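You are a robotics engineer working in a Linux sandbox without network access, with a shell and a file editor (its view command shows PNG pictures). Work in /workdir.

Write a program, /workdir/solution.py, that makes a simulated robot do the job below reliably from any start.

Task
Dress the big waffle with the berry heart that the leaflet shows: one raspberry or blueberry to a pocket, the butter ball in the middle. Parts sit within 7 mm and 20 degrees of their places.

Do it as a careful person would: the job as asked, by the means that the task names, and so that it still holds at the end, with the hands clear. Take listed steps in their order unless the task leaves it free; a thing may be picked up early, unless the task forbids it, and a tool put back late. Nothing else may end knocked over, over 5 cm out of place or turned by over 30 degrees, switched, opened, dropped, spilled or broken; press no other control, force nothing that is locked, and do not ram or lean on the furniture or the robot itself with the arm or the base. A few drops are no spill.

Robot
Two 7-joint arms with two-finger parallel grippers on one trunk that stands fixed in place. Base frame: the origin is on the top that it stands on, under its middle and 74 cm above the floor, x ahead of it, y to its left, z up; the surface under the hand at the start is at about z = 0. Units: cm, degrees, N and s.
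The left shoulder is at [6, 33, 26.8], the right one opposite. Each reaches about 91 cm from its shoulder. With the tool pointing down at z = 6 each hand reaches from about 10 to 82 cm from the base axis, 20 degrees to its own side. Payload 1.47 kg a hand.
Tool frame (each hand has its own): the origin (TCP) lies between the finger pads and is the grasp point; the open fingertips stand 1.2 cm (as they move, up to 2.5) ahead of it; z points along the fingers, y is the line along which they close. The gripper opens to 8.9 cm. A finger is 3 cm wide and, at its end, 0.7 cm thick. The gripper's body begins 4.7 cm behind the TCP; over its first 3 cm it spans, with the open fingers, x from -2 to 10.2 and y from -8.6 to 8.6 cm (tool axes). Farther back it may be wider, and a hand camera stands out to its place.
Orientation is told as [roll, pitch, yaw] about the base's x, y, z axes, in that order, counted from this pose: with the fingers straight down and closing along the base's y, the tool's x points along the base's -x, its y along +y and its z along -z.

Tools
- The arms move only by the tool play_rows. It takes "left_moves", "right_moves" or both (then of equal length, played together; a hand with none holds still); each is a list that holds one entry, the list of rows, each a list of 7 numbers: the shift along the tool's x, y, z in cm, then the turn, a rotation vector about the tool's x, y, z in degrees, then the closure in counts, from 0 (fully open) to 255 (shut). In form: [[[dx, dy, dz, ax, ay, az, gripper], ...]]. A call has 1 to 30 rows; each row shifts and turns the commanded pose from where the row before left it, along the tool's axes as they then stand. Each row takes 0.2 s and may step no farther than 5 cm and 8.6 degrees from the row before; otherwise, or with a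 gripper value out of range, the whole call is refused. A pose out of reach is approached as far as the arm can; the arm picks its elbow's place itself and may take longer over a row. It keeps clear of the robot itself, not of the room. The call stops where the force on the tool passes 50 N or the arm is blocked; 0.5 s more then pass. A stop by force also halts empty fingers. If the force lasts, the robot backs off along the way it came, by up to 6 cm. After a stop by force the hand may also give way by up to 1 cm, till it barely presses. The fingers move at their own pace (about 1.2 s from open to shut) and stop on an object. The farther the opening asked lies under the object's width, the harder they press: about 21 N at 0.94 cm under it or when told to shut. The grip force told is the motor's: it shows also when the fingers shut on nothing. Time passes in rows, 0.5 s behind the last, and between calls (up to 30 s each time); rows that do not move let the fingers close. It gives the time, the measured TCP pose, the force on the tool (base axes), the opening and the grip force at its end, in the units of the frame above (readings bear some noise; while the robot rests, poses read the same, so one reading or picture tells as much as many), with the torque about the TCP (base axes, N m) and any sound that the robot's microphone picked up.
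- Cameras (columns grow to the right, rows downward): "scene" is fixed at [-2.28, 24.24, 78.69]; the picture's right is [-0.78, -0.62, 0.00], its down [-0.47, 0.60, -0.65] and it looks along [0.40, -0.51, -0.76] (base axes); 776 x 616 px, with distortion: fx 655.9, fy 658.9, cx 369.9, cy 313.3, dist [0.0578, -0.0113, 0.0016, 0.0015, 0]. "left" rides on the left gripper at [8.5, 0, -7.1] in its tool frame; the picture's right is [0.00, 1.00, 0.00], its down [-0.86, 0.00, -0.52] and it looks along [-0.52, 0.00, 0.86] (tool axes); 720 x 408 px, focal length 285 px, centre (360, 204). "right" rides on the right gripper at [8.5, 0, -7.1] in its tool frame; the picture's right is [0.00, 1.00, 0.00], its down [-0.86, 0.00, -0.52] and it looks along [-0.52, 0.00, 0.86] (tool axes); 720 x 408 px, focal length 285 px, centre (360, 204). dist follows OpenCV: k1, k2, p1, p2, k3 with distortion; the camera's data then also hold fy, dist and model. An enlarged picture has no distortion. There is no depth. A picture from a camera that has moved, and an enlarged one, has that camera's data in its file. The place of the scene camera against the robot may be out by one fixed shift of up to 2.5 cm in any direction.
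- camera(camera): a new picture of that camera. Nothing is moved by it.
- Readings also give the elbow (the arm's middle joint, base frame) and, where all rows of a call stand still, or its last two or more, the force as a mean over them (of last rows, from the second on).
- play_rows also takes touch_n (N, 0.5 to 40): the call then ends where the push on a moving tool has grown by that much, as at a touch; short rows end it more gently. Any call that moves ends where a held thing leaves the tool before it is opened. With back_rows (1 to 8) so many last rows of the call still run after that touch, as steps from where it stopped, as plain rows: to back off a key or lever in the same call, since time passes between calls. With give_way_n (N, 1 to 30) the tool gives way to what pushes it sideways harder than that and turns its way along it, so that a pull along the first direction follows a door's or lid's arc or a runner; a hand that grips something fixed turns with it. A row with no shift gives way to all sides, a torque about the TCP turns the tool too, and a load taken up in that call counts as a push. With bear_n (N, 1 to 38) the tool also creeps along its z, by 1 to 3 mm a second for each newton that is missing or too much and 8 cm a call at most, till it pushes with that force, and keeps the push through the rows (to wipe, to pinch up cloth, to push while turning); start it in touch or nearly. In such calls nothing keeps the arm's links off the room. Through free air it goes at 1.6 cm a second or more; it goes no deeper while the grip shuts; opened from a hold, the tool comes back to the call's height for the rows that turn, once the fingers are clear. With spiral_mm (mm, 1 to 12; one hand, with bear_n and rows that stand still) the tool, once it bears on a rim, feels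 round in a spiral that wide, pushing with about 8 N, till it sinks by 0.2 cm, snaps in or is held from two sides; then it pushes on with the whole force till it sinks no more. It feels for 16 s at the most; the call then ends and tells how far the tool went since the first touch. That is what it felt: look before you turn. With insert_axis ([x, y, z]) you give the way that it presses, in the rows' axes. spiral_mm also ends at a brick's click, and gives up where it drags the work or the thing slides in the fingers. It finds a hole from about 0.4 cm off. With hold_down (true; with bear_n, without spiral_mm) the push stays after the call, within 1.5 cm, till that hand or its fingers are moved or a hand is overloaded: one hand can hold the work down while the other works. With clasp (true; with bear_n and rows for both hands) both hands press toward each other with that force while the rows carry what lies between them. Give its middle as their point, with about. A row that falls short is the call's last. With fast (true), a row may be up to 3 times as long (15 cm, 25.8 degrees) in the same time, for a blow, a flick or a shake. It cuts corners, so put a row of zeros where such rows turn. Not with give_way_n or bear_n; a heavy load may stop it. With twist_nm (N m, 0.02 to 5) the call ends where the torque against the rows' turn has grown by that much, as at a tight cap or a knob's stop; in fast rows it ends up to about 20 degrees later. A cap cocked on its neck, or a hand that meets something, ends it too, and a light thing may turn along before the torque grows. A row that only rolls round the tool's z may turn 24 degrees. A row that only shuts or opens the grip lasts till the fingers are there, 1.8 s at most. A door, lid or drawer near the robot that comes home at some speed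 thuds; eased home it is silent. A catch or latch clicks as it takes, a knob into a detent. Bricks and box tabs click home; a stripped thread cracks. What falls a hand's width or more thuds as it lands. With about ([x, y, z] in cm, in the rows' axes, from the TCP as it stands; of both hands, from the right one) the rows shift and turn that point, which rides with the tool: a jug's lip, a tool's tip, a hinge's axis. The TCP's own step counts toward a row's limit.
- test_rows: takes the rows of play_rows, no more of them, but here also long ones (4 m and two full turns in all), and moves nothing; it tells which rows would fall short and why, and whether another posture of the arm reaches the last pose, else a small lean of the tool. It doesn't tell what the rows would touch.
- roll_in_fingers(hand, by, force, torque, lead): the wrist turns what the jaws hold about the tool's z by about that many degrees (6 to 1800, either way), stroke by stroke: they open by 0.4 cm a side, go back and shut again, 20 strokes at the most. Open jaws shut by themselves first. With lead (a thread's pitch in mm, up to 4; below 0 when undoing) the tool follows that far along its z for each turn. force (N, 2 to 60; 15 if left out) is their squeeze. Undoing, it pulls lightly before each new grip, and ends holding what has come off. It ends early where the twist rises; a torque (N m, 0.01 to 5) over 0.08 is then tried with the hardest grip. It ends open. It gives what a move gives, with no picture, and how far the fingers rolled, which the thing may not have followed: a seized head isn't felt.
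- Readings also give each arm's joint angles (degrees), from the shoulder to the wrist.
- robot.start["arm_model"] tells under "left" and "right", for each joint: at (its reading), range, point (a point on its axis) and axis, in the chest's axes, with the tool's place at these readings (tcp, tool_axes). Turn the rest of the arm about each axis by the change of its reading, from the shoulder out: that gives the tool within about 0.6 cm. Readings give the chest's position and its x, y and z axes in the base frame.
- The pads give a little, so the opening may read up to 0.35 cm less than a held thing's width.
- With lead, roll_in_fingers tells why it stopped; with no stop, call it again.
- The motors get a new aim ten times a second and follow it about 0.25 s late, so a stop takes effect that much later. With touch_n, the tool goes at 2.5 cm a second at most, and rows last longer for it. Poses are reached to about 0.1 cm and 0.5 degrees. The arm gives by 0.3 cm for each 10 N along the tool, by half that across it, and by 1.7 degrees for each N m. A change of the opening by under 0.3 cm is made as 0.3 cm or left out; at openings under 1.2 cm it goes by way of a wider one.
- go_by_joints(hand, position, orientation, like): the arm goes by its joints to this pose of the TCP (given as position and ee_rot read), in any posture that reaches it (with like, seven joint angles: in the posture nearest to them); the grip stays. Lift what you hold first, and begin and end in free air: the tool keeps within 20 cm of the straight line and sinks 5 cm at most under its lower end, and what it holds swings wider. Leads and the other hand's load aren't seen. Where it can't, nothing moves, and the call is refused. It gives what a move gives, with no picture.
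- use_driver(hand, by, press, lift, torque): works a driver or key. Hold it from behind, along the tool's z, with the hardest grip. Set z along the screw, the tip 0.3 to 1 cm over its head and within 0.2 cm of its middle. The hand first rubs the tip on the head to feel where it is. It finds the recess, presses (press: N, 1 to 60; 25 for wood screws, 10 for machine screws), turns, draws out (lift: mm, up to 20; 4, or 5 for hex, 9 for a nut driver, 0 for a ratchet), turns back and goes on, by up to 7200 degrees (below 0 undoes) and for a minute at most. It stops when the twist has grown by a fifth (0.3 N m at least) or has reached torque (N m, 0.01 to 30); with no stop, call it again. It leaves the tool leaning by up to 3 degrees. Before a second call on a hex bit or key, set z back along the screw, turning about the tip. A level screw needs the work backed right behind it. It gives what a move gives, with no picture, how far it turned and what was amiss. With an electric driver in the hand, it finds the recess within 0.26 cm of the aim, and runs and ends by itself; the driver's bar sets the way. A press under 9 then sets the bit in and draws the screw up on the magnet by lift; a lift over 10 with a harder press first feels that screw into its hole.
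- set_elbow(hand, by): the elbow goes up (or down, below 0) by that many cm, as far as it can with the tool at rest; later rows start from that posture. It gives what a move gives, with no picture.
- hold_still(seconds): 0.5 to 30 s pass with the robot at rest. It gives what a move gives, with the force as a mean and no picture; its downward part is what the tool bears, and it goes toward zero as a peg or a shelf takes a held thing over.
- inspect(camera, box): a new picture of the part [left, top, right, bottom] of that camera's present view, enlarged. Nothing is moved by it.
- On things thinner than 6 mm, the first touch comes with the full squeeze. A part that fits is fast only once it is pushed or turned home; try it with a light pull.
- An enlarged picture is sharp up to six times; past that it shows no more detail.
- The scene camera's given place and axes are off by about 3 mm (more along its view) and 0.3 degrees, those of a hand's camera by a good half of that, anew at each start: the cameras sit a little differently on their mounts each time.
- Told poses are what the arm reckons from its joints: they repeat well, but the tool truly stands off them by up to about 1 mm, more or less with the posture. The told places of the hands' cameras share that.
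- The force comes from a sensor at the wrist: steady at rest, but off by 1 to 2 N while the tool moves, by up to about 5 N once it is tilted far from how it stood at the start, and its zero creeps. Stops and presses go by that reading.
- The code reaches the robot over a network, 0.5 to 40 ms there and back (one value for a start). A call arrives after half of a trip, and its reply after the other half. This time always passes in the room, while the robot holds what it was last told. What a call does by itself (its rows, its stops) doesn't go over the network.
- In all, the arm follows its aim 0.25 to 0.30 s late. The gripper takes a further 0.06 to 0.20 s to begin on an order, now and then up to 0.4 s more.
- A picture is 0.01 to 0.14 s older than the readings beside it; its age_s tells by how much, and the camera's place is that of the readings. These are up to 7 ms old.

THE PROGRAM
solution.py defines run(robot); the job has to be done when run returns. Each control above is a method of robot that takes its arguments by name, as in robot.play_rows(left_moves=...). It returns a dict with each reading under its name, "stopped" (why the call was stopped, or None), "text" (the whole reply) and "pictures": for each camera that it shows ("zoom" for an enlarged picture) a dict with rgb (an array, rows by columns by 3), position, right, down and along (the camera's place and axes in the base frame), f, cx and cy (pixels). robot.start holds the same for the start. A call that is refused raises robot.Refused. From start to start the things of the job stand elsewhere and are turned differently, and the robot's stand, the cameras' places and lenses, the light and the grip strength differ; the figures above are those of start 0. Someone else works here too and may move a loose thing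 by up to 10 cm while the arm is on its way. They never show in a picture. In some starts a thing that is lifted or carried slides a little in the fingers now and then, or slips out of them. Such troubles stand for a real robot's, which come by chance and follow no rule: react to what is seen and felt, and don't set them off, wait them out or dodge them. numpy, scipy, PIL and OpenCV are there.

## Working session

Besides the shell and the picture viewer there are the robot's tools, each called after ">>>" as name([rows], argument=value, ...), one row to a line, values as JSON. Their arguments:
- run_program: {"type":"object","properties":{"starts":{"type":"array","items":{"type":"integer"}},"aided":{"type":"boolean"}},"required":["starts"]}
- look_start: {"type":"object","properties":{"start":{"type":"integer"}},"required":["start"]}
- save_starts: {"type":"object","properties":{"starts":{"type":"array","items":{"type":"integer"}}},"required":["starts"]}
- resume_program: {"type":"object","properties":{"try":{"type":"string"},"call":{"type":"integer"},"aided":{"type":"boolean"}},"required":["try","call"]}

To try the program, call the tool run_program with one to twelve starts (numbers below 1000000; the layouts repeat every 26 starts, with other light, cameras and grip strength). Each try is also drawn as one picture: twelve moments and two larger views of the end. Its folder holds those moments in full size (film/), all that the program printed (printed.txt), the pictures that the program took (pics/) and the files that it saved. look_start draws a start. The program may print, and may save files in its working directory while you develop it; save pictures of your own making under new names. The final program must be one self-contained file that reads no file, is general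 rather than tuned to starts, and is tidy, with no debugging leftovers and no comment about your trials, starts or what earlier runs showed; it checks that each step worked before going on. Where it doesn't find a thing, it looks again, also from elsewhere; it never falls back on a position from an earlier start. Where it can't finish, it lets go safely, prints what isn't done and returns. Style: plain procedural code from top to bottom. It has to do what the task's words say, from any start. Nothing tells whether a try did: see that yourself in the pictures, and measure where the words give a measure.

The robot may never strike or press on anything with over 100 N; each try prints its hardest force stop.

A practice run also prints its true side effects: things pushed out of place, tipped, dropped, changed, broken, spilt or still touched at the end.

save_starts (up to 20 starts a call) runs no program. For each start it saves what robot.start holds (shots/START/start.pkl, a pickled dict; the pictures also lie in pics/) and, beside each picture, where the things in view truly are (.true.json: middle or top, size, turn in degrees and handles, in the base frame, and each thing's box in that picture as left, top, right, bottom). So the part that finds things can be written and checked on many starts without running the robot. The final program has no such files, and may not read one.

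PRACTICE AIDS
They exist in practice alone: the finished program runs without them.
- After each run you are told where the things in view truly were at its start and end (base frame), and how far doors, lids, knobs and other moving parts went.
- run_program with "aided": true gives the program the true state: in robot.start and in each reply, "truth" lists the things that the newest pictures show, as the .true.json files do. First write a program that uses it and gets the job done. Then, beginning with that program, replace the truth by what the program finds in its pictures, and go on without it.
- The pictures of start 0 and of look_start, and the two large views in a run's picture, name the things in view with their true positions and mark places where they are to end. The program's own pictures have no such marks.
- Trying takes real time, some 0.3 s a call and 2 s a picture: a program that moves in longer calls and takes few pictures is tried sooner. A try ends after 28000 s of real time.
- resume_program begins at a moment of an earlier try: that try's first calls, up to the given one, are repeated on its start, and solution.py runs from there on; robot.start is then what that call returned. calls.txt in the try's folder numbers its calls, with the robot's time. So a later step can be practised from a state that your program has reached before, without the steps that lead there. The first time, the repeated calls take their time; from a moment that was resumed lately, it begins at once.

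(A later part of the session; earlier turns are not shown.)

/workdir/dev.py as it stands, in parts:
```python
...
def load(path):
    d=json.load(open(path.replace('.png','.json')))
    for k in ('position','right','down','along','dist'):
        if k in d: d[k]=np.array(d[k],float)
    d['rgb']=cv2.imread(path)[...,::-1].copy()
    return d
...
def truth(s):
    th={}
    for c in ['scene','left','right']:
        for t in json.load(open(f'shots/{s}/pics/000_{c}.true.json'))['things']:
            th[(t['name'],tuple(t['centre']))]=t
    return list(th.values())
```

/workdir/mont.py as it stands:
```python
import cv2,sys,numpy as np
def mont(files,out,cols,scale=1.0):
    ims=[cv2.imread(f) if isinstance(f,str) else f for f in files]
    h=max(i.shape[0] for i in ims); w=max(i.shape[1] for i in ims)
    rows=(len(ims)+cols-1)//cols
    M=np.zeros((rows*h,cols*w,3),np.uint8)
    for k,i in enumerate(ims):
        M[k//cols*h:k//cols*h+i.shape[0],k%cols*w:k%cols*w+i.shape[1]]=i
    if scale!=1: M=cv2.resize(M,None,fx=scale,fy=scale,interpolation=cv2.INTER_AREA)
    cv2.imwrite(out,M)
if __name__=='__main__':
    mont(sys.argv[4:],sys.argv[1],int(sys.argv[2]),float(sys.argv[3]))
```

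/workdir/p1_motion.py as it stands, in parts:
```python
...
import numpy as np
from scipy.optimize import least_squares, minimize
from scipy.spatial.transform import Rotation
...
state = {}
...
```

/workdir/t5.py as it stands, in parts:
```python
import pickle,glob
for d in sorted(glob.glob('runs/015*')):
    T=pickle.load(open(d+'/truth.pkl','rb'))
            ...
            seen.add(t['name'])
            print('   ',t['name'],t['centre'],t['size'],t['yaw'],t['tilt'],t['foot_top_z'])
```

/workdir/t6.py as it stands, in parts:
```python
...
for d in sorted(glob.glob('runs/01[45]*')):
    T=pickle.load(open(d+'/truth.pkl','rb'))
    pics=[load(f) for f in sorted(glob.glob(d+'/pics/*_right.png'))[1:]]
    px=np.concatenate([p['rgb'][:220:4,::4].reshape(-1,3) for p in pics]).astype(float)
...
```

View /workdir/v/s.png

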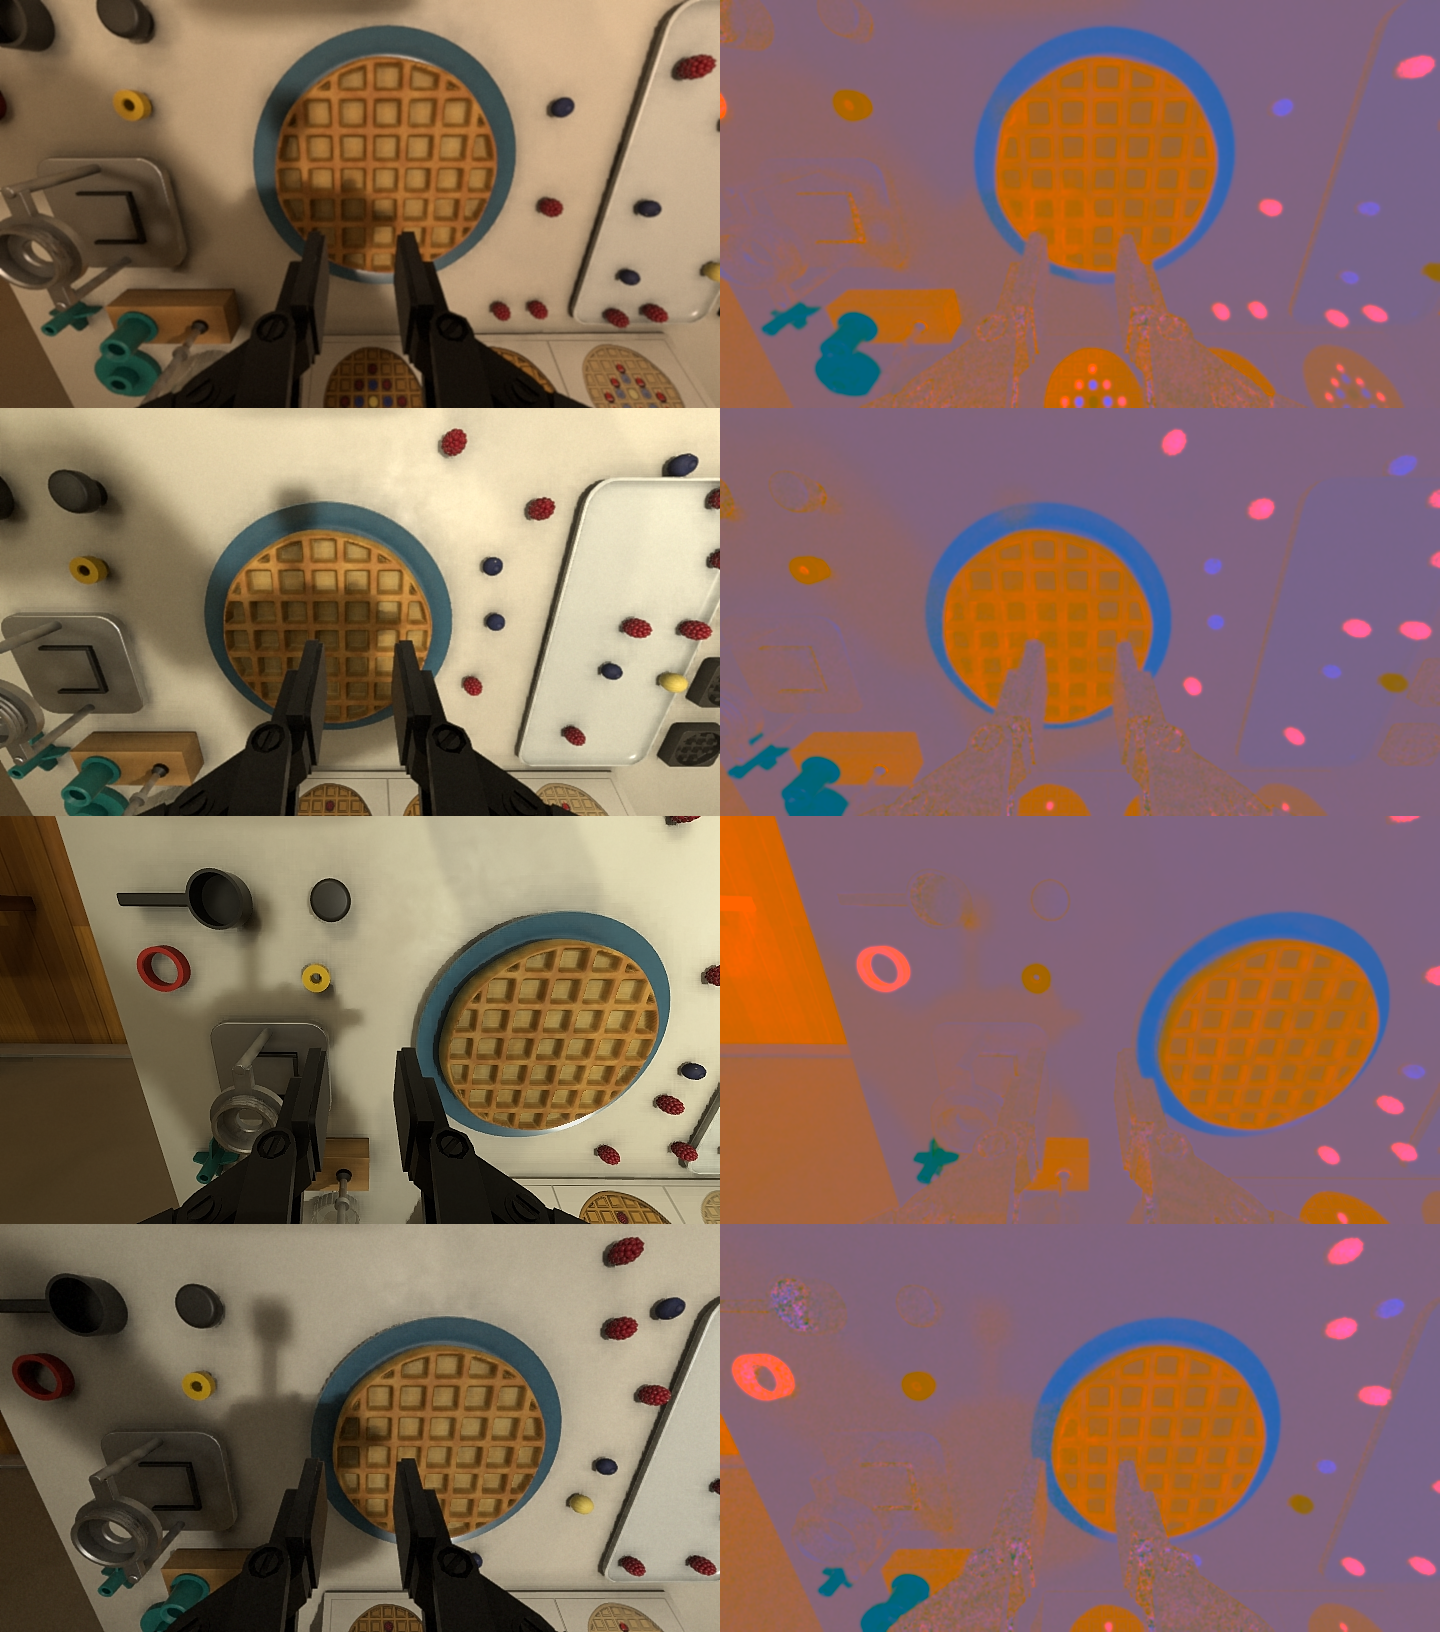

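```bash
cd /workdir && cat > p2_vision.py <<'EOF'


# ---------------------------------------------------------------- seeing the parts
# radius, height of the middle when it stands, closure for a light grip
KINDS = {'butter ball': (0.92, 0.90, 209), 'blueberry': (0.79, 0.75, 215), 'raspberry': (0.93, 1.00, 210)}
# What the fingers hide of the hand camera's picture (pixels).
FINGERS = np.array([(292, 228), (428, 228), (445, 262), (480, 322), (600, 410), (120, 410), (240, 322),
                    (275, 262)], np.int32)


def table_white(pictures):
    """The colour cast, from the bright surfaces that fill most of these pictures."""
    pixels = np.concatenate([p['rgb'][:220:4, ::4].reshape(-1, 3) for p in pictures]).astype(float) + 1
    pixels = pixels[pixels.max(1) < 250]
    pixels = pixels[pixels[:, 1] >= np.median(pixels[:, 1])]
    return np.median(pixels / pixels[:, 1:2], axis=0).astype(np.float32)


def make_view(picture, blur=0.9):
    """A picture's camera, and its redness and blueness: log ratios that shade changes little."""
    rgb = cv2.GaussianBlur(picture['rgb'].astype(np.float32), (0, 0), blur) / state['white'] + 5
    view = {'rgb': picture['rgb'], 'red': np.log(rgb[..., 0] / rgb[..., 1]),
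            'blue': np.log(rgb[..., 2] / rgb[..., 1]), 'light': rgb[..., 1],
            'f': picture['f'], 'centre': np.array([picture['cx'], picture['cy']]) - 0.5,
            'told': (np.array(picture['position'], float),
                     np.array([picture['right'], picture['down'], picture['along']], float).T),
            'free': np.ones(rgb.shape[:2], np.uint8)}
    cv2.fillPoly(view['free'], [FINGERS], 0)
    return mount(view, state['mount'])


def mount(view, error):
    """Corrects a view for the shift and turn with which the camera sits on its mount."""
    position, frame = view['told']
    view['eye'] = position + frame @ error[:3]
    view['axes'] = frame @ Rotation.from_rotvec(error[3:], degrees=True).as_matrix()
    return view


def project(view, points):
    local = (np.asarray(points, float) - view['eye']) @ view['axes']
    return view['centre'] + view['f'] * local[..., :2] / np.maximum(local[..., 2:], 1e-3)


def sample(view, image, points):
    """The image's values where these points show; nan where they are hidden or outside."""
    pixels = project(view, points).reshape(-1, 2)
    height, width = image.shape
    column, row = np.clip(np.rint(pixels), 0, [width - 1, height - 1]).astype(int).T
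    values = map_coordinates(image, pixels.T[::-1], output=float, order=1, cval=np.nan)
    return np.where(view['free'][row, column], values, np.nan).reshape(np.shape(points)[:-1])


def colour_margin(view, kind):
    """Above 0 where a pixel has the colour of that kind."""
    red, blue = view['red'], view['blue']
    if kind == 'raspberry':
        return np.minimum(red + 0.6 * blue - 0.36, red - 0.36)
    if kind == 'blueberry':
        return np.minimum(blue + 0.9 * red, blue - 0.7 * red) - 0.11
    return np.minimum(np.minimum(-0.27 - blue, blue + 1.0), -3 * (red + 0.3 * blue))


def fit_cone(rays, slack):
    """The cone that most of these unit rays lie on: axis, half angle, and which rays do."""
    picks = np.random.default_rng(0).integers(len(rays), size=(60, 2))
    triples = (picks[:, :1] + np.arange(3) * (len(rays) // 10 + picks[:, 1:] // 4)) % len(rays)
    normals = np.linalg.pinv(rays[triples]).sum(2)
    normals /= np.linalg.norm(normals, axis=1, keepdims=True)
    angles = np.arccos(np.clip(normals @ rays.T, -1, 1))
    near = np.abs(angles - angles[np.arange(60), triples[:, 0], None]) < slack
    on = near[near.sum(1).argmax()]
    for _ in range(3):
        axis = np.linalg.lstsq(rays[on], np.ones(on.sum()), rcond=None)[0]
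        axis /= np.linalg.norm(axis)
        angle = np.arccos(np.clip(rays @ axis, -1, 1))
        half = angle[on].mean()
        on = np.abs(angle - half) <= max(slack, np.abs(angle - half)[on].min())
    return axis, half, on


def find_balls(view, kind, held=False):
    """Round patches of that kind's colour: their direction in the camera's axes, and distance."""
    margin = colour_margin(view, kind)
    mask = cv2.morphologyEx((margin > 0).astype(np.uint8), cv2.MORPH_OPEN, np.ones((3, 3), np.uint8))
    usable = cv2.erode(view['free'] | held, np.ones((3, 3), np.uint8), borderValue=0)
    balls = []
    for contour in cv2.findContours(mask & (view['free'] | held), cv2.RETR_LIST, cv2.CHAIN_APPROX_NONE)[0]:
        area = -cv2.contourArea(contour, oriented=True)
        pixels = contour[:, 0]
        pixels = pixels[usable[pixels[:, 1], pixels[:, 0]] > 0]
        rays = np.c_[(pixels - view['centre']) / view['f'], np.ones(len(pixels))]
        rays /= np.linalg.norm(rays, axis=1, keepdims=True)
        size = min(np.sqrt(max(area, 0) / np.pi), 0.08 * view['f'])
        for _ in range(10 if area > 30 else 0):
            if len(rays) < 2.2 * size + 8:
                break
            axis, half, on = fit_cone(rays, (0.75 + 0.035 * size) / view['f'])
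            across = np.cross(axis, [0, 1, 0])
            across = np.array([across, np.cross(axis, across)]) / np.linalg.norm(across)
            sectors = np.arctan2(*(across @ rays[on].T)) * 6 / np.pi
            outline = len(np.unique(np.floor(sectors))) / 12
            rays = rays[~on]
            turn = np.arange(12) * np.pi / 6
            ring = axis + 0.6 * np.tan(half) * np.c_[np.cos(turn), np.sin(turn)] @ across
            inside = np.vstack([ring, axis, axis])
            spots = view['centre'] + view['f'] * inside[:, :2] / inside[:, 2:]
            filled = (map_coordinates(margin, spots.T[::-1], order=1, cval=1) > 0).mean()
            if outline >= 0.5 and filled > 0.86 and half * view['f'] > 3:
                distance = KINDS[kind][0] / np.sin(half + 0.8 / view['f'])
                balls.append({'view': view, 'ray': axis, 'distance': distance, 'outline': outline})
    return balls


def direction(ball):
    return ball['view']['axes'] @ ball['ray']


def meeting_point(balls):
    across = [np.eye(3) - np.outer(direction(b), direction(b)) for b in balls]
    return np.linalg.lstsq(sum(across), sum(a @ b['view']['eye'] for a, b in zip(across, balls)), rcond=None)[0]


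def agrees(ball, point, slack=0.55):
    way = point - ball['view']['eye']
    along = way @ direction(ball)
    return np.linalg.norm(way - along * direction(ball)) < slack and 0.78 < along / ball['distance'] < 1.22


def triangulate(views, kind):
    """Parts of that kind that two or more views agree on, in place and size, low over the table."""
    balls = [ball for view in views for ball in find_balls(view, kind)]
    found = []
    for i, first in enumerate(balls):
        for second in balls[:i]:
            if first['view'] is second['view'] or direction(first) @ direction(second) > 0.985:
                continue
            point = meeting_point([first, second])
            if 0.1 < point[2] < 5.6 and agrees(first, point) and agrees(second, point):
                found.append([k for k, ball in enumerate(balls) if agrees(ball, point)])
    parts, used = [], set()
    for group in sorted(found, key=lambda group: -sum(balls[k]['outline'] for k in group)):
        if not used & set(group):
            used |= set(group)
            sightings = [balls[k] for k in group]
            point = meeting_point(sightings)
            if all(np.linalg.norm(point - part['at']) > 1.3 for part in parts):
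                parts.append({'kind': kind, 'at': point, 'sightings': sightings})
    return parts


def find_mount_error(views, parts):
    """The camera's error on its mount that makes the sight lines of each part meet best."""
    groups = [[b for b in part['sightings'] if b['outline'] > 0.9] for part in parts]

    def misses(error):
        for view in views:
            mount(view, error)
        result = [error / 0.18]
        for group in groups:
            if len(group) > 1:
                point = meeting_point(group)
                result += [np.cross(point - b['view']['eye'], direction(b)) / 0.07 for b in group]
        return np.concatenate(result)

    error = least_squares(misses, np.zeros(6), loss='soft_l1').x
    misses(error)
    return error
EOF
sed -i 's/^from scipy.optimize import least_squares, minimize/from scipy.ndimage import map_coordinates\nfrom scipy.optimize import least_squares, minimize/' p1_motion.py
cat > t7.py <<'EOF'
import pickle,glob,time,sys
from dev import load
exec(open('p1_motion.py').read()+open('p2_vision.py').read())
np.set_printoptions(suppress=True,linewidth=200,precision=2)
for d in sorted(glob.glob('runs/015*')):
    T=[t for t in pickle.load(open(d+'/truth.pkl','rb')) if t['name'] in KINDS]
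    pics=[load(f) for f in sorted(glob.glob(d+'/pics/*_right.png'))[1:]]
    t0=time.time()
    state.update(white=table_white(pics),mount=np.zeros(6))
    views=[make_view(p) for p in pics]
    parts=[p for k in KINDS for p in triangulate(views,k)]
    t1=time.time()
    def rep(tag):
        E=[];ratio={}
        for p in parts:
            p['at']=meeting_point(p['sightings'])
            t=min(T,key=lambda t:np.linalg.norm(t['centre']-p['at']))
            c=np.array(t['centre']); c[2]=t['foot_top_z'][0]+KINDS[t['name']][1]
            e=p['at']-c
            if np.linalg.norm(e)>1 or t['name']!=p['kind']: print('  FALSE',p['kind'],p['at'],len(p['sightings']))
            else:
                E.append(e)
                for b in p['sightings']: ratio.setdefault(p['kind'],[]).append(np.linalg.norm(c-b['view']['eye'])/b['distance'])
        print(' ',tag,len(E),np.mean(E,0),np.std(E,0),np.abs(E).max(0),{k[:4]:np.percentile(v,[5,50,95]) for k,v in ratio.items()})
    print(d,len(parts),sorted(len(p['sightings']) for p in parts),'%.1fs'%(t1-t0))
    rep('raw')
    err=find_mount_error(views,parts); print('  mount',err,'%.1fs'%(time.time()-t1)); rep('cal')
EOF
python3 t7.py
```

```text
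runs/015_start27 14 [2, 2, 4, 4, 4, 5, 5, 6, 6, 7, 7, 7, 7, 8] 0.3s
  raw 14 [ 0.03 -0.09 -0.09] [0.09 0.06 0.11] [0.32 0.14 0.19] {'butt': array([1.04, 1.06, 1.1 ]), 'blue': array([0.86, 0.99, 1.04]), 'rasp': array([0.89, 0.95, 1.04])}
  mount [-0.05  0.02 -0.28  0.18  0.01  0.05] 0.1s
  cal 14 [ 0.04 -0.15 -0.01] [0.05 0.03 0.06] [0.13 0.2  0.1 ] {'butt': array([1.05, 1.07, 1.11]), 'blue': array([0.87, 0.99, 1.04]), 'rasp': array([0.9 , 0.96, 1.04])}
runs/015_start32 16 [2, 3, 3, 3, 4, 5, 5, 5, 6, 6, 6, 7, 7, 7, 8, 8] 0.3s
  raw 16 [ 0.05 -0.06  0.06] [0.03 0.03 0.11] [0.12 0.12 0.29] {'butt': array([1.05, 1.09, 1.11]), 'blue': array([0.88, 0.95, 1.06]), 'rasp': array([0.91, 0.98, 1.05])}
  mount [ 0.07  0.04 -0.19 -0.02 -0.1  -0.17] 0.1s
  cal 16 [ 0.06 -0.06  0.21] [0.05 0.03 0.09] [0.13 0.13 0.38] {'butt': array([1.06, 1.09, 1.11]), 'blue': array([0.88, 0.95, 1.07]), 'rasp': array([0.92, 0.98, 1.06])}
runs/015_start34 16 [2, 2, 3, 4, 4, 4, 5, 5, 6, 6, 6, 7, 7, 8, 8, 8] 0.3s
  raw 16 [-0.25  0.12 -0.03] [0.06 0.09 0.09] [0.37 0.3  0.25] {'butt': array([1.04, 1.1 , 1.12]), 'blue': array([0.85, 1.01, 1.07]), 'rasp': array([0.91, 0.97, 1.04])}
  mount [ 0.15  0.06 -0.25  0.05  0.08 -0.08] 0.1s
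  cal 16 [-0.27  0.02  0.18] [0.03 0.03 0.07] [0.34 0.09 0.32] {'butt': array([1.05, 1.1 , 1.13]), 'blue': array([0.86, 1.02, 1.08]), 'rasp': array([0.91, 0.98, 1.05])}
runs/015_start36 16 [3, 3, 4, 5, 5, 5, 5, 6, 6, 6, 7, 7, 8, 8, 8, 8] 0.3s
  raw 16 [ 0.04  0.05 -0.04] [0.05 0.03 0.06] [0.11 0.12 0.14] {'butt': array([1.04, 1.12, 1.13]), 'blue': array([0.86, 0.96, 1.06]), 'rasp': array([0.93, 0.98, 1.03])}
  mount [ 0.04  0.02 -0.21  0.06  0.03 -0.24] 0.1s
  cal 16 [0.08 0.03 0.09] [0.03 0.04 0.06] [0.11 0.08 0.21] {'butt': array([1.04, 1.12, 1.14]), 'blue': array([0.86, 0.97, 1.07]), 'rasp': array([0.94, 0.98, 1.03])}
runs/015_start40 15 [3, 4, 4, 4, 5, 5, 5, 5, 5, 6, 6, 6, 7, 8, 8] 0.2s
  raw 15 [-0.06  0.1  -0.12] [0.04 0.05 0.07] [0.14 0.15 0.22] {'butt': array([1.06, 1.09, 1.14]), 'blue': array([0.83, 0.99, 1.05]), 'rasp': array([0.92, 0.98, 1.05])}
  mount [-0.08  0.17 -0.22  0.15  0.01  0.13] 0.1s
  cal 15 [-0.07  0.09  0.11] [0.04 0.03 0.07] [0.15 0.15 0.25] {'butt': array([1.07, 1.1 , 1.14]), 'blue': array([0.84, 1.  , 1.06]), 'rasp': array([0.93, 0.99, 1.06])}
runs/015_start44 16 [3, 3, 3, 4, 4, 4, 5, 5, 5, 5, 5, 6, 7, 7, 7, 7] 0.2s
  raw 16 [-0.09 -0.22  0.01] [0.08 0.09 0.13] [0.28 0.37 0.31] {'butt': array([1.05, 1.12, 1.17]), 'blue': array([0.9 , 1.03, 1.1 ]), 'rasp': array([0.96, 1.02, 1.1 ])}
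  mount [-0.1   0.   -0.35  0.04  0.03 -0.01] 0.1s
  cal 16 [-0.02 -0.2   0.22] [0.04 0.05 0.09] [0.11 0.27 0.37] {'butt': array([1.06, 1.12, 1.17]), 'blue': array([0.91, 1.04, 1.11]), 'rasp': array([0.97, 1.03, 1.11])}
runs/015_start46 16 [3, 3, 4, 4, 4, 5, 5, 5, 5, 6, 6, 6, 8, 8, 8, 8] 0.3s
  raw 16 [0.15 0.1  0.25] [0.06 0.08 0.17] [0.3  0.26 0.51] {'butt': array([1.06, 1.09, 1.12]), 'blue': array([0.85, 0.98, 1.07]), 'rasp': array([0.94, 0.99, 1.05])}
  mount [0.06 0.09 0.34 0.05 0.31 0.13] 0.1s
  cal 16 [0.11 0.1  0.14] [0.02 0.02 0.03] [0.14 0.15 0.2 ] {'butt': array([1.05, 1.09, 1.11]), 'blue': array([0.84, 0.98, 1.06]), 'rasp': array([0.93, 0.98, 1.04])}
runs/015_start51 15 [3, 3, 3, 3, 4, 5, 5, 5, 5, 6, 6, 7, 8, 8, 8] 0.2s
  raw 15 [-0.04 -0.29  0.35] [0.07 0.07 0.06] [0.24 0.42 0.47] {'butt': array([1.06, 1.11, 1.12]), 'blue': array([0.9 , 1.02, 1.07]), 'rasp': array([0.92, 1.  , 1.06])}
  mount [-0.02 -0.04  0.15  0.1   0.06 -0.11] 0.1s
  cal 15 [-0.02 -0.29  0.15] [0.05 0.05 0.06] [0.13 0.36 0.26] {'butt': array([1.06, 1.11, 1.12]), 'blue': array([0.89, 1.01, 1.06]), 'rasp': array([0.91, 1.  , 1.06])}
```

```bash
cd /workdir && cat > t8.py <<'EOF'
import pickle,glob,time,sys
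from dev import load,save
from mont import mont
exec(open('p1_motion.py').read()+open('p2_vision.py').read())
np.set_printoptions(suppress=True,linewidth=200,precision=2)
ims=[]
for d in sorted(glob.glob('runs/015*')):
    T=[t for t in pickle.load(open(d+'/truth.pkl','rb')) if t['name'] in KINDS]
    pics=[load(f) for f in sorted(glob.glob(d+'/pics/*_right.png'))[1:]]
    state.update(white=table_white(pics),mount=np.zeros(6))
    views=[make_view(p) for p in pics]
    parts=[p for k in KINDS for p in triangulate(views,k)]
    for t in T:
        p=min(parts,key=lambda p:np.linalg.norm(t['centre']-p['at']))
        if np.linalg.norm(t['centre']-p['at'])>1 or len(p['sightings'])<3:
            print(d,t['name'],t['centre'],np.linalg.norm(t['centre']-p['at'])<1)
            for v in views:
                u=project(v,t['centre'])
                im=v['rgb'].copy(); im[v['free']==0]=im[v['free']==0]//2+np.array([0,60,0],np.uint8)
                c=cv2.getRectSubPix(im,(50,50),(float(u[0]),float(u[1]))) if 0<u[0]<720 and 0<u[1]<408 else np.zeros((50,50,3),np.uint8)
                c=cv2.resize(c,None,fx=3,fy=3)[...,::-1].copy()
                bs=[b for b in find_balls(v,t['name']) if np.linalg.norm(project(v,v['eye']+direction(b))-u)<8]
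                if bs: cv2.putText(c,'%.2f %.2f'%(bs[0]['outline'],np.linalg.norm(t['centre']-v['eye'])/bs[0]['distance']),(2,14),0,0.5,(255,255,0))
                ims.append(c)
mont(ims,'v/s.png',9)
EOF
python3 t8.py
```

```text
runs/015_start27 raspberry [2.0, -11.6, 1.0] True
runs/015_start27 blueberry [12.3, -12.0, 0.8] True
runs/015_start27 raspberry [6.6, 5.0, 1.0] False
runs/015_start27 blueberry [11.0, -5.4, 0.8] False
runs/015_start32 raspberry [46.2, -36.2, 1.0] True
runs/015_start34 blueberry [11.7, -5.4, 0.8] True
runs/015_start34 blueberry [10.6, -25.0, 0.8] True
runs/015_start40 raspberry [11.5, -3.4, 1.0] False
runs/015_start51 raspberry [6.9, 2.8, 1.0] False
```

View /workdir/v/s.png

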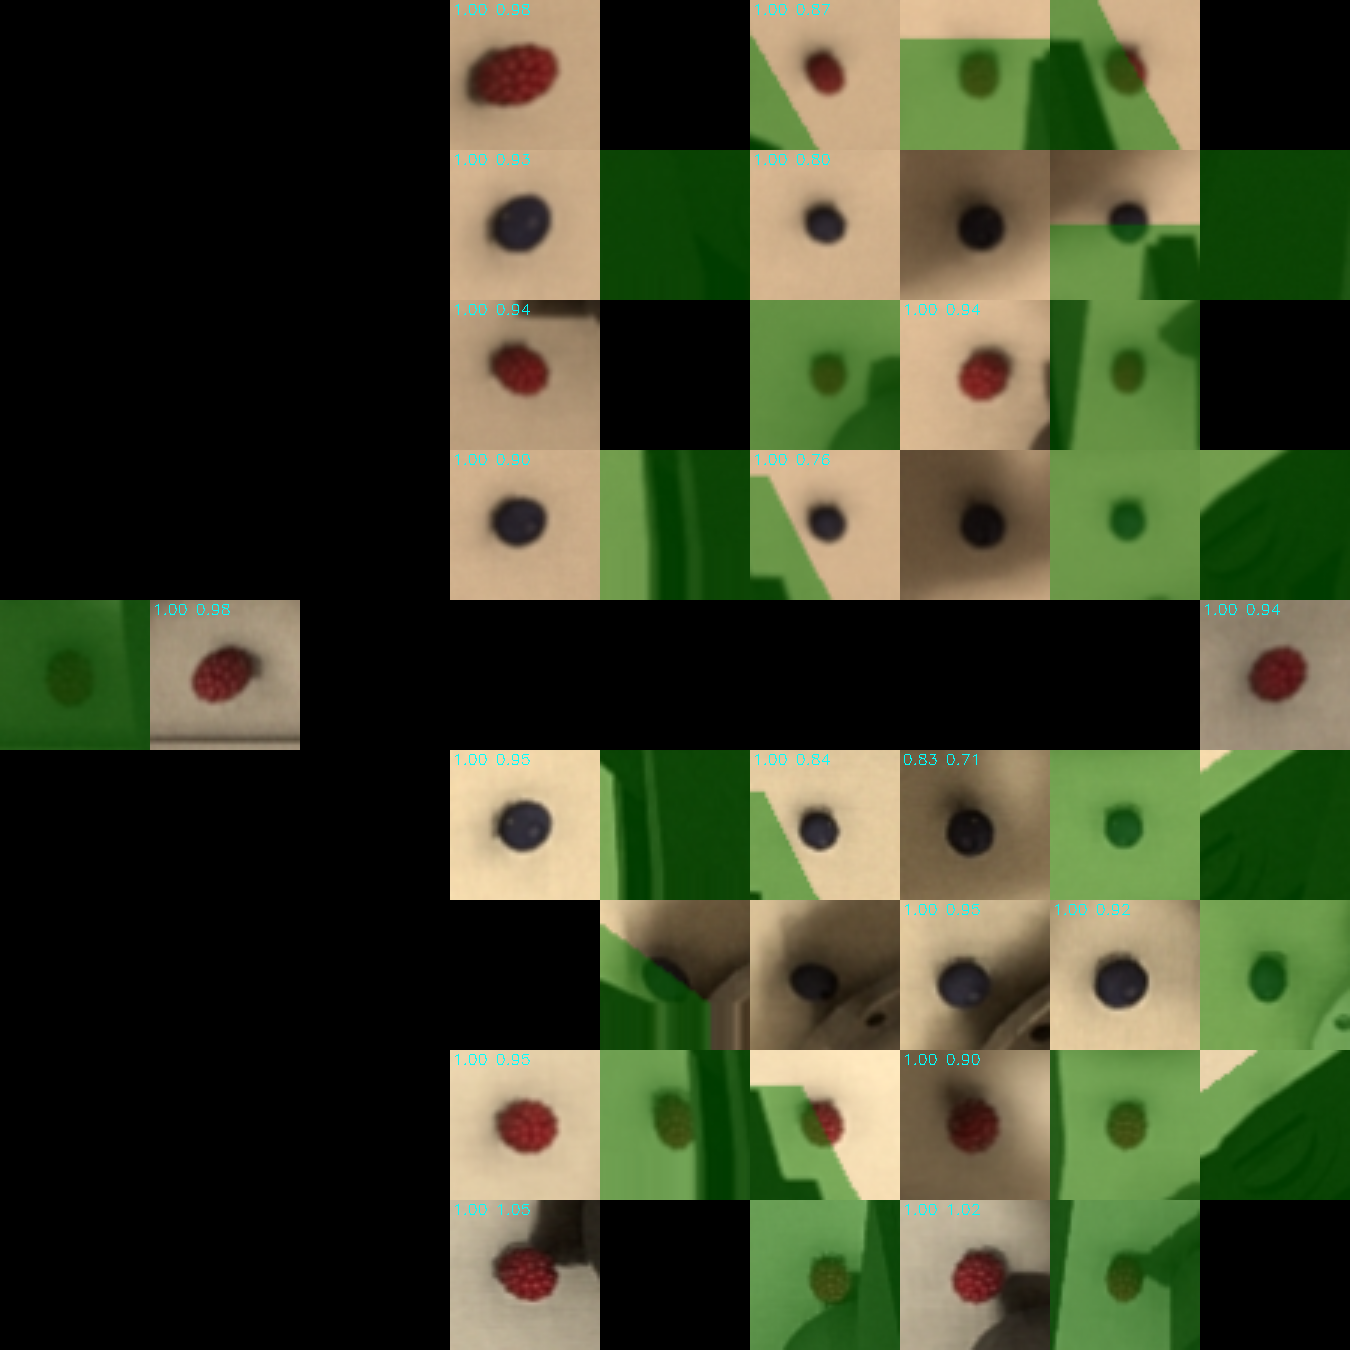

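```bash
cd /workdir && cat > t9.py <<'EOF'
import pickle,glob,time,sys
from dev import load,save
from mont import mont
exec(open('p1_motion.py').read()+open('p2_vision.py').read())
np.set_printoptions(suppress=True,linewidth=200,precision=2)
out=[]
for d in sorted(glob.glob('runs/015*')):
    T=[t for t in pickle.load(open(d+'/truth.pkl','rb')) if t['name']=='blueberry']
    pics=[load(f) for f in sorted(glob.glob(d+'/pics/*_right.png'))[1:]]
    state.update(white=table_white(pics),mount=np.zeros(6))
    for p in pics:
        v=make_view(p)
        for t in T:
            c=np.array(t['centre']); a=np.arange(12)*np.pi/6; ring=np.c_[np.cos(a),np.sin(a),0*a]
            x=[np.median(sample(v,v[k],c+ring*r)) for r in (0.35,1.9) for k in ('red','blue','light')]
            if np.isfinite(x).all(): out.append(x)
out=np.array(out); print(out[np.argsort(out[:,1]-0.7*out[:,0])[:14]])
fs=sorted(glob.glob('runs/008_start0/pics/*_right.png'))
pics=[load(f) for f in fs]; state['white']=table_white(pics[:3]); print(state['white'],len(fs))
ims=[]
for i in (4,5,6,len(fs)-2,len(fs)-1):
    v=make_view(pics[i]); m=np.dstack([np.clip(colour_margin(v,k)*1500,0,255) for k in ('blueberry','butter ball','raspberry')]).astype(np.uint8)
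    ims+=[pics[i]['rgb'][...,::-1],m]
mont(ims,'v/s.png',2,0.9)
EOF
python3 t9.py
```

```text
[[  0.08   0.01  24.18   0.07  -0.14  72.75]
 [  0.11   0.12  19.63   0.06  -0.1   88.  ]
 [  0.08   0.15  19.64   0.05  -0.07 102.64]
 [  0.08   0.15  22.92   0.05  -0.1  102.85]
 [  0.03   0.16  26.61   0.04  -0.09 109.96]
 [  0.03   0.19  28.02   0.07  -0.08 120.83]
 [  0.07   0.23  18.94   0.04  -0.1   73.  ]
 [ -0.     0.18  33.62   0.03  -0.08 114.4 ]
 [  0.05   0.21  23.91   0.07  -0.12  98.36]
 [  0.05   0.22  23.99   0.06  -0.11 118.04]
 [ -0.03   0.17  55.1   -0.03   0.04 228.09]
 [  0.04   0.22  18.58   0.07  -0.15  65.66]
 [  0.07   0.26  19.11   0.04  -0.09  76.35]
 [  0.06   0.26  17.92   0.06  -0.12  60.43]]
[1.16 1.   0.77] 29
```

View /workdir/v/s.png

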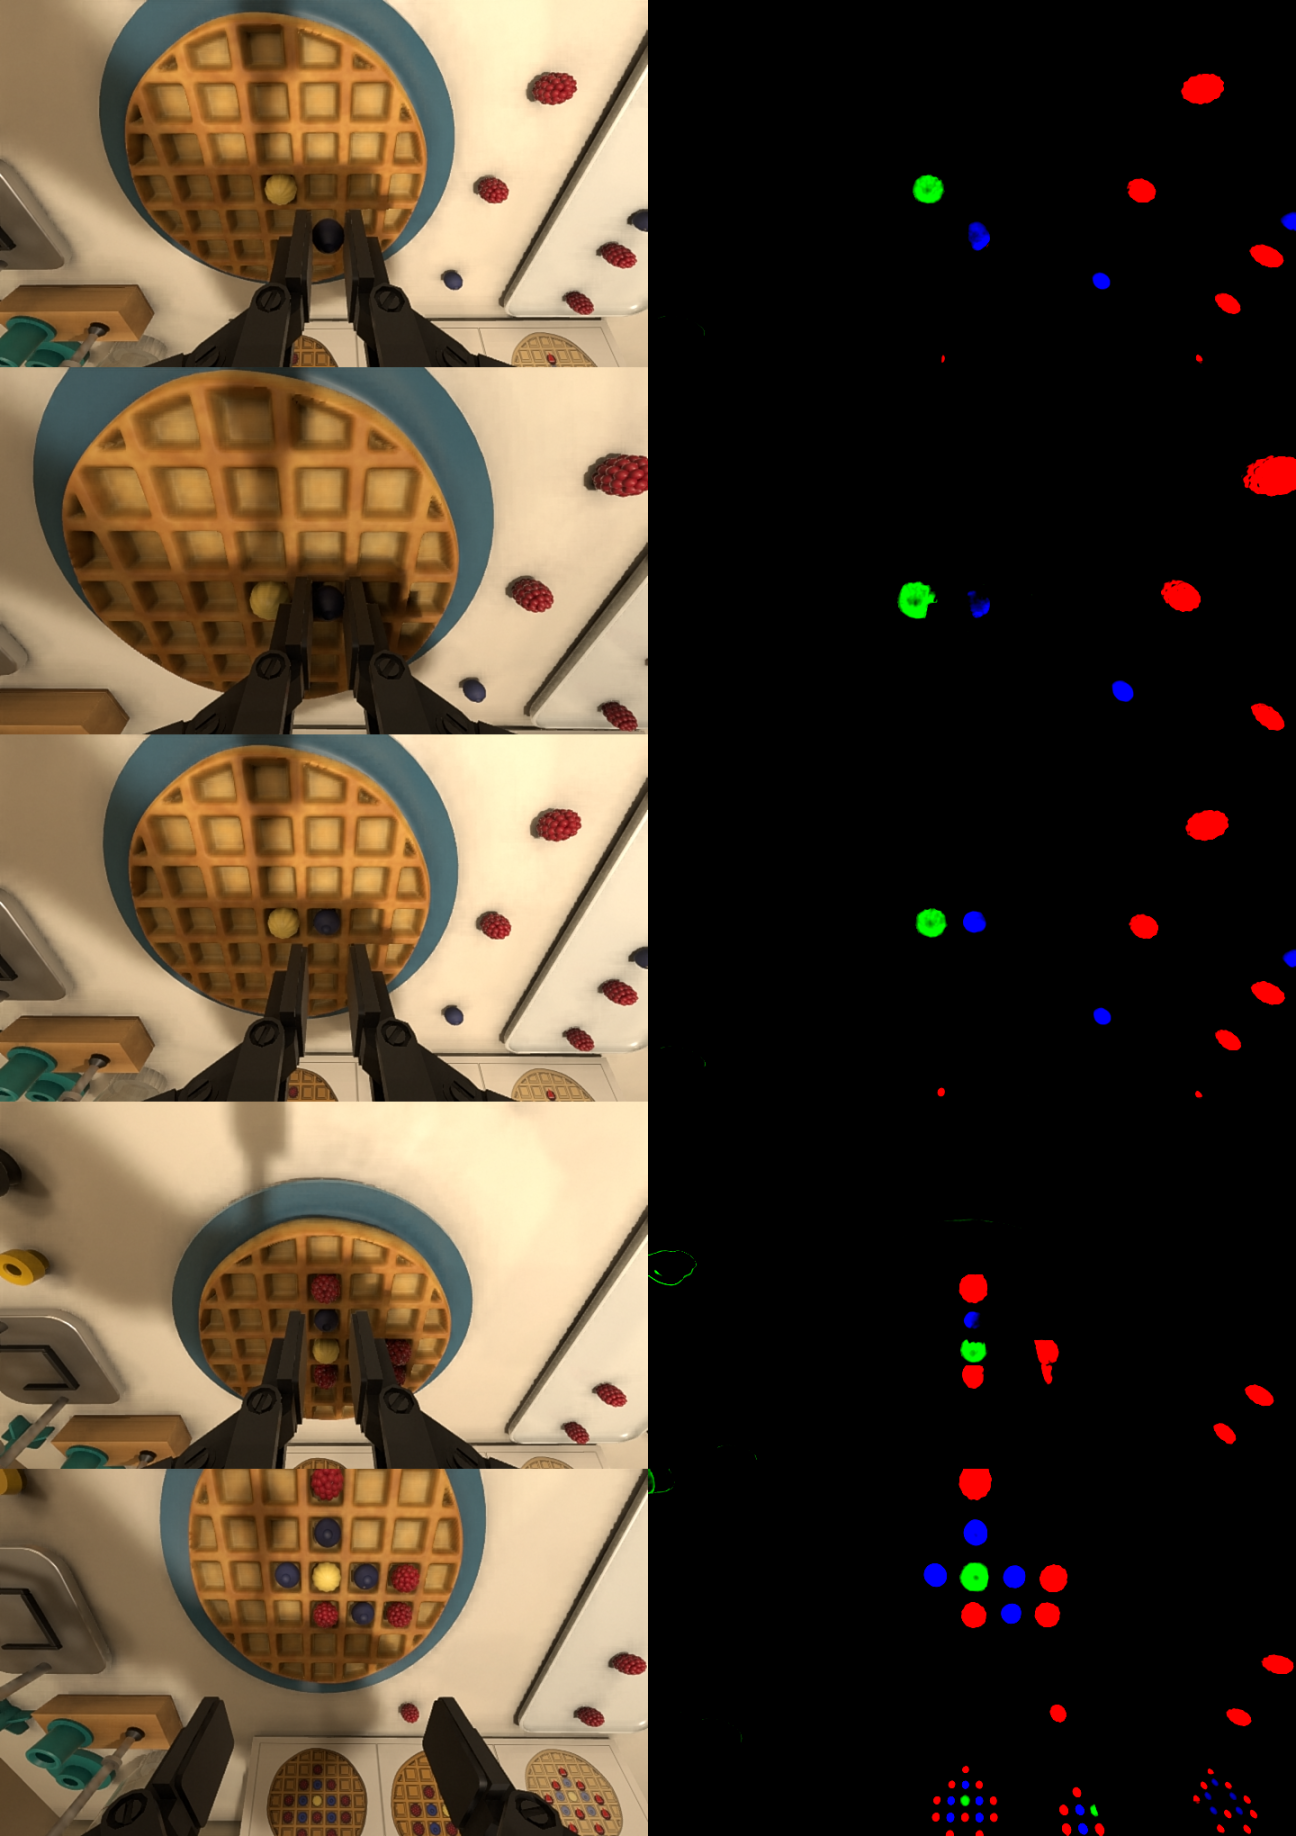

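```bash
cd /workdir && cat > t10.py <<'EOF'
import pickle,glob,time,sys
from dev import load,save
from mont import mont
exec(open('p1_motion.py').read()+open('p2_vision.py').read())
ims=[]
X,Y=np.meshgrid(np.arange(62,-4,-0.125),np.arange(22,-58,-0.125),indexing='ij')
for d in sorted(glob.glob('runs/015*'))[::2]:
    pics=[load(f) for f in sorted(glob.glob(d+'/pics/*_right.png'))[1:]]
    state.update(white=table_white(pics),mount=np.zeros(6))
    views=[make_view(p) for p in pics]
    P=np.stack([X,Y,0*X+0.6],-1)
    A=np.array([[sample(v,v[k],P) for k in ('red','blue','light')] for v in views])
    cool=np.nanmedian(A[:,1]-A[:,0],0); L=np.nanmedian(A[:,2],0)
    ims+=[np.dstack([np.nan_to_num(np.clip(a,0,255)).astype(np.uint8)]*3) for a in (L,128+cool*700)]
mont(ims,'v/s.png',2,0.85)
EOF
python3 t10.py 2>/dev/null
```

```text
(no output)
```

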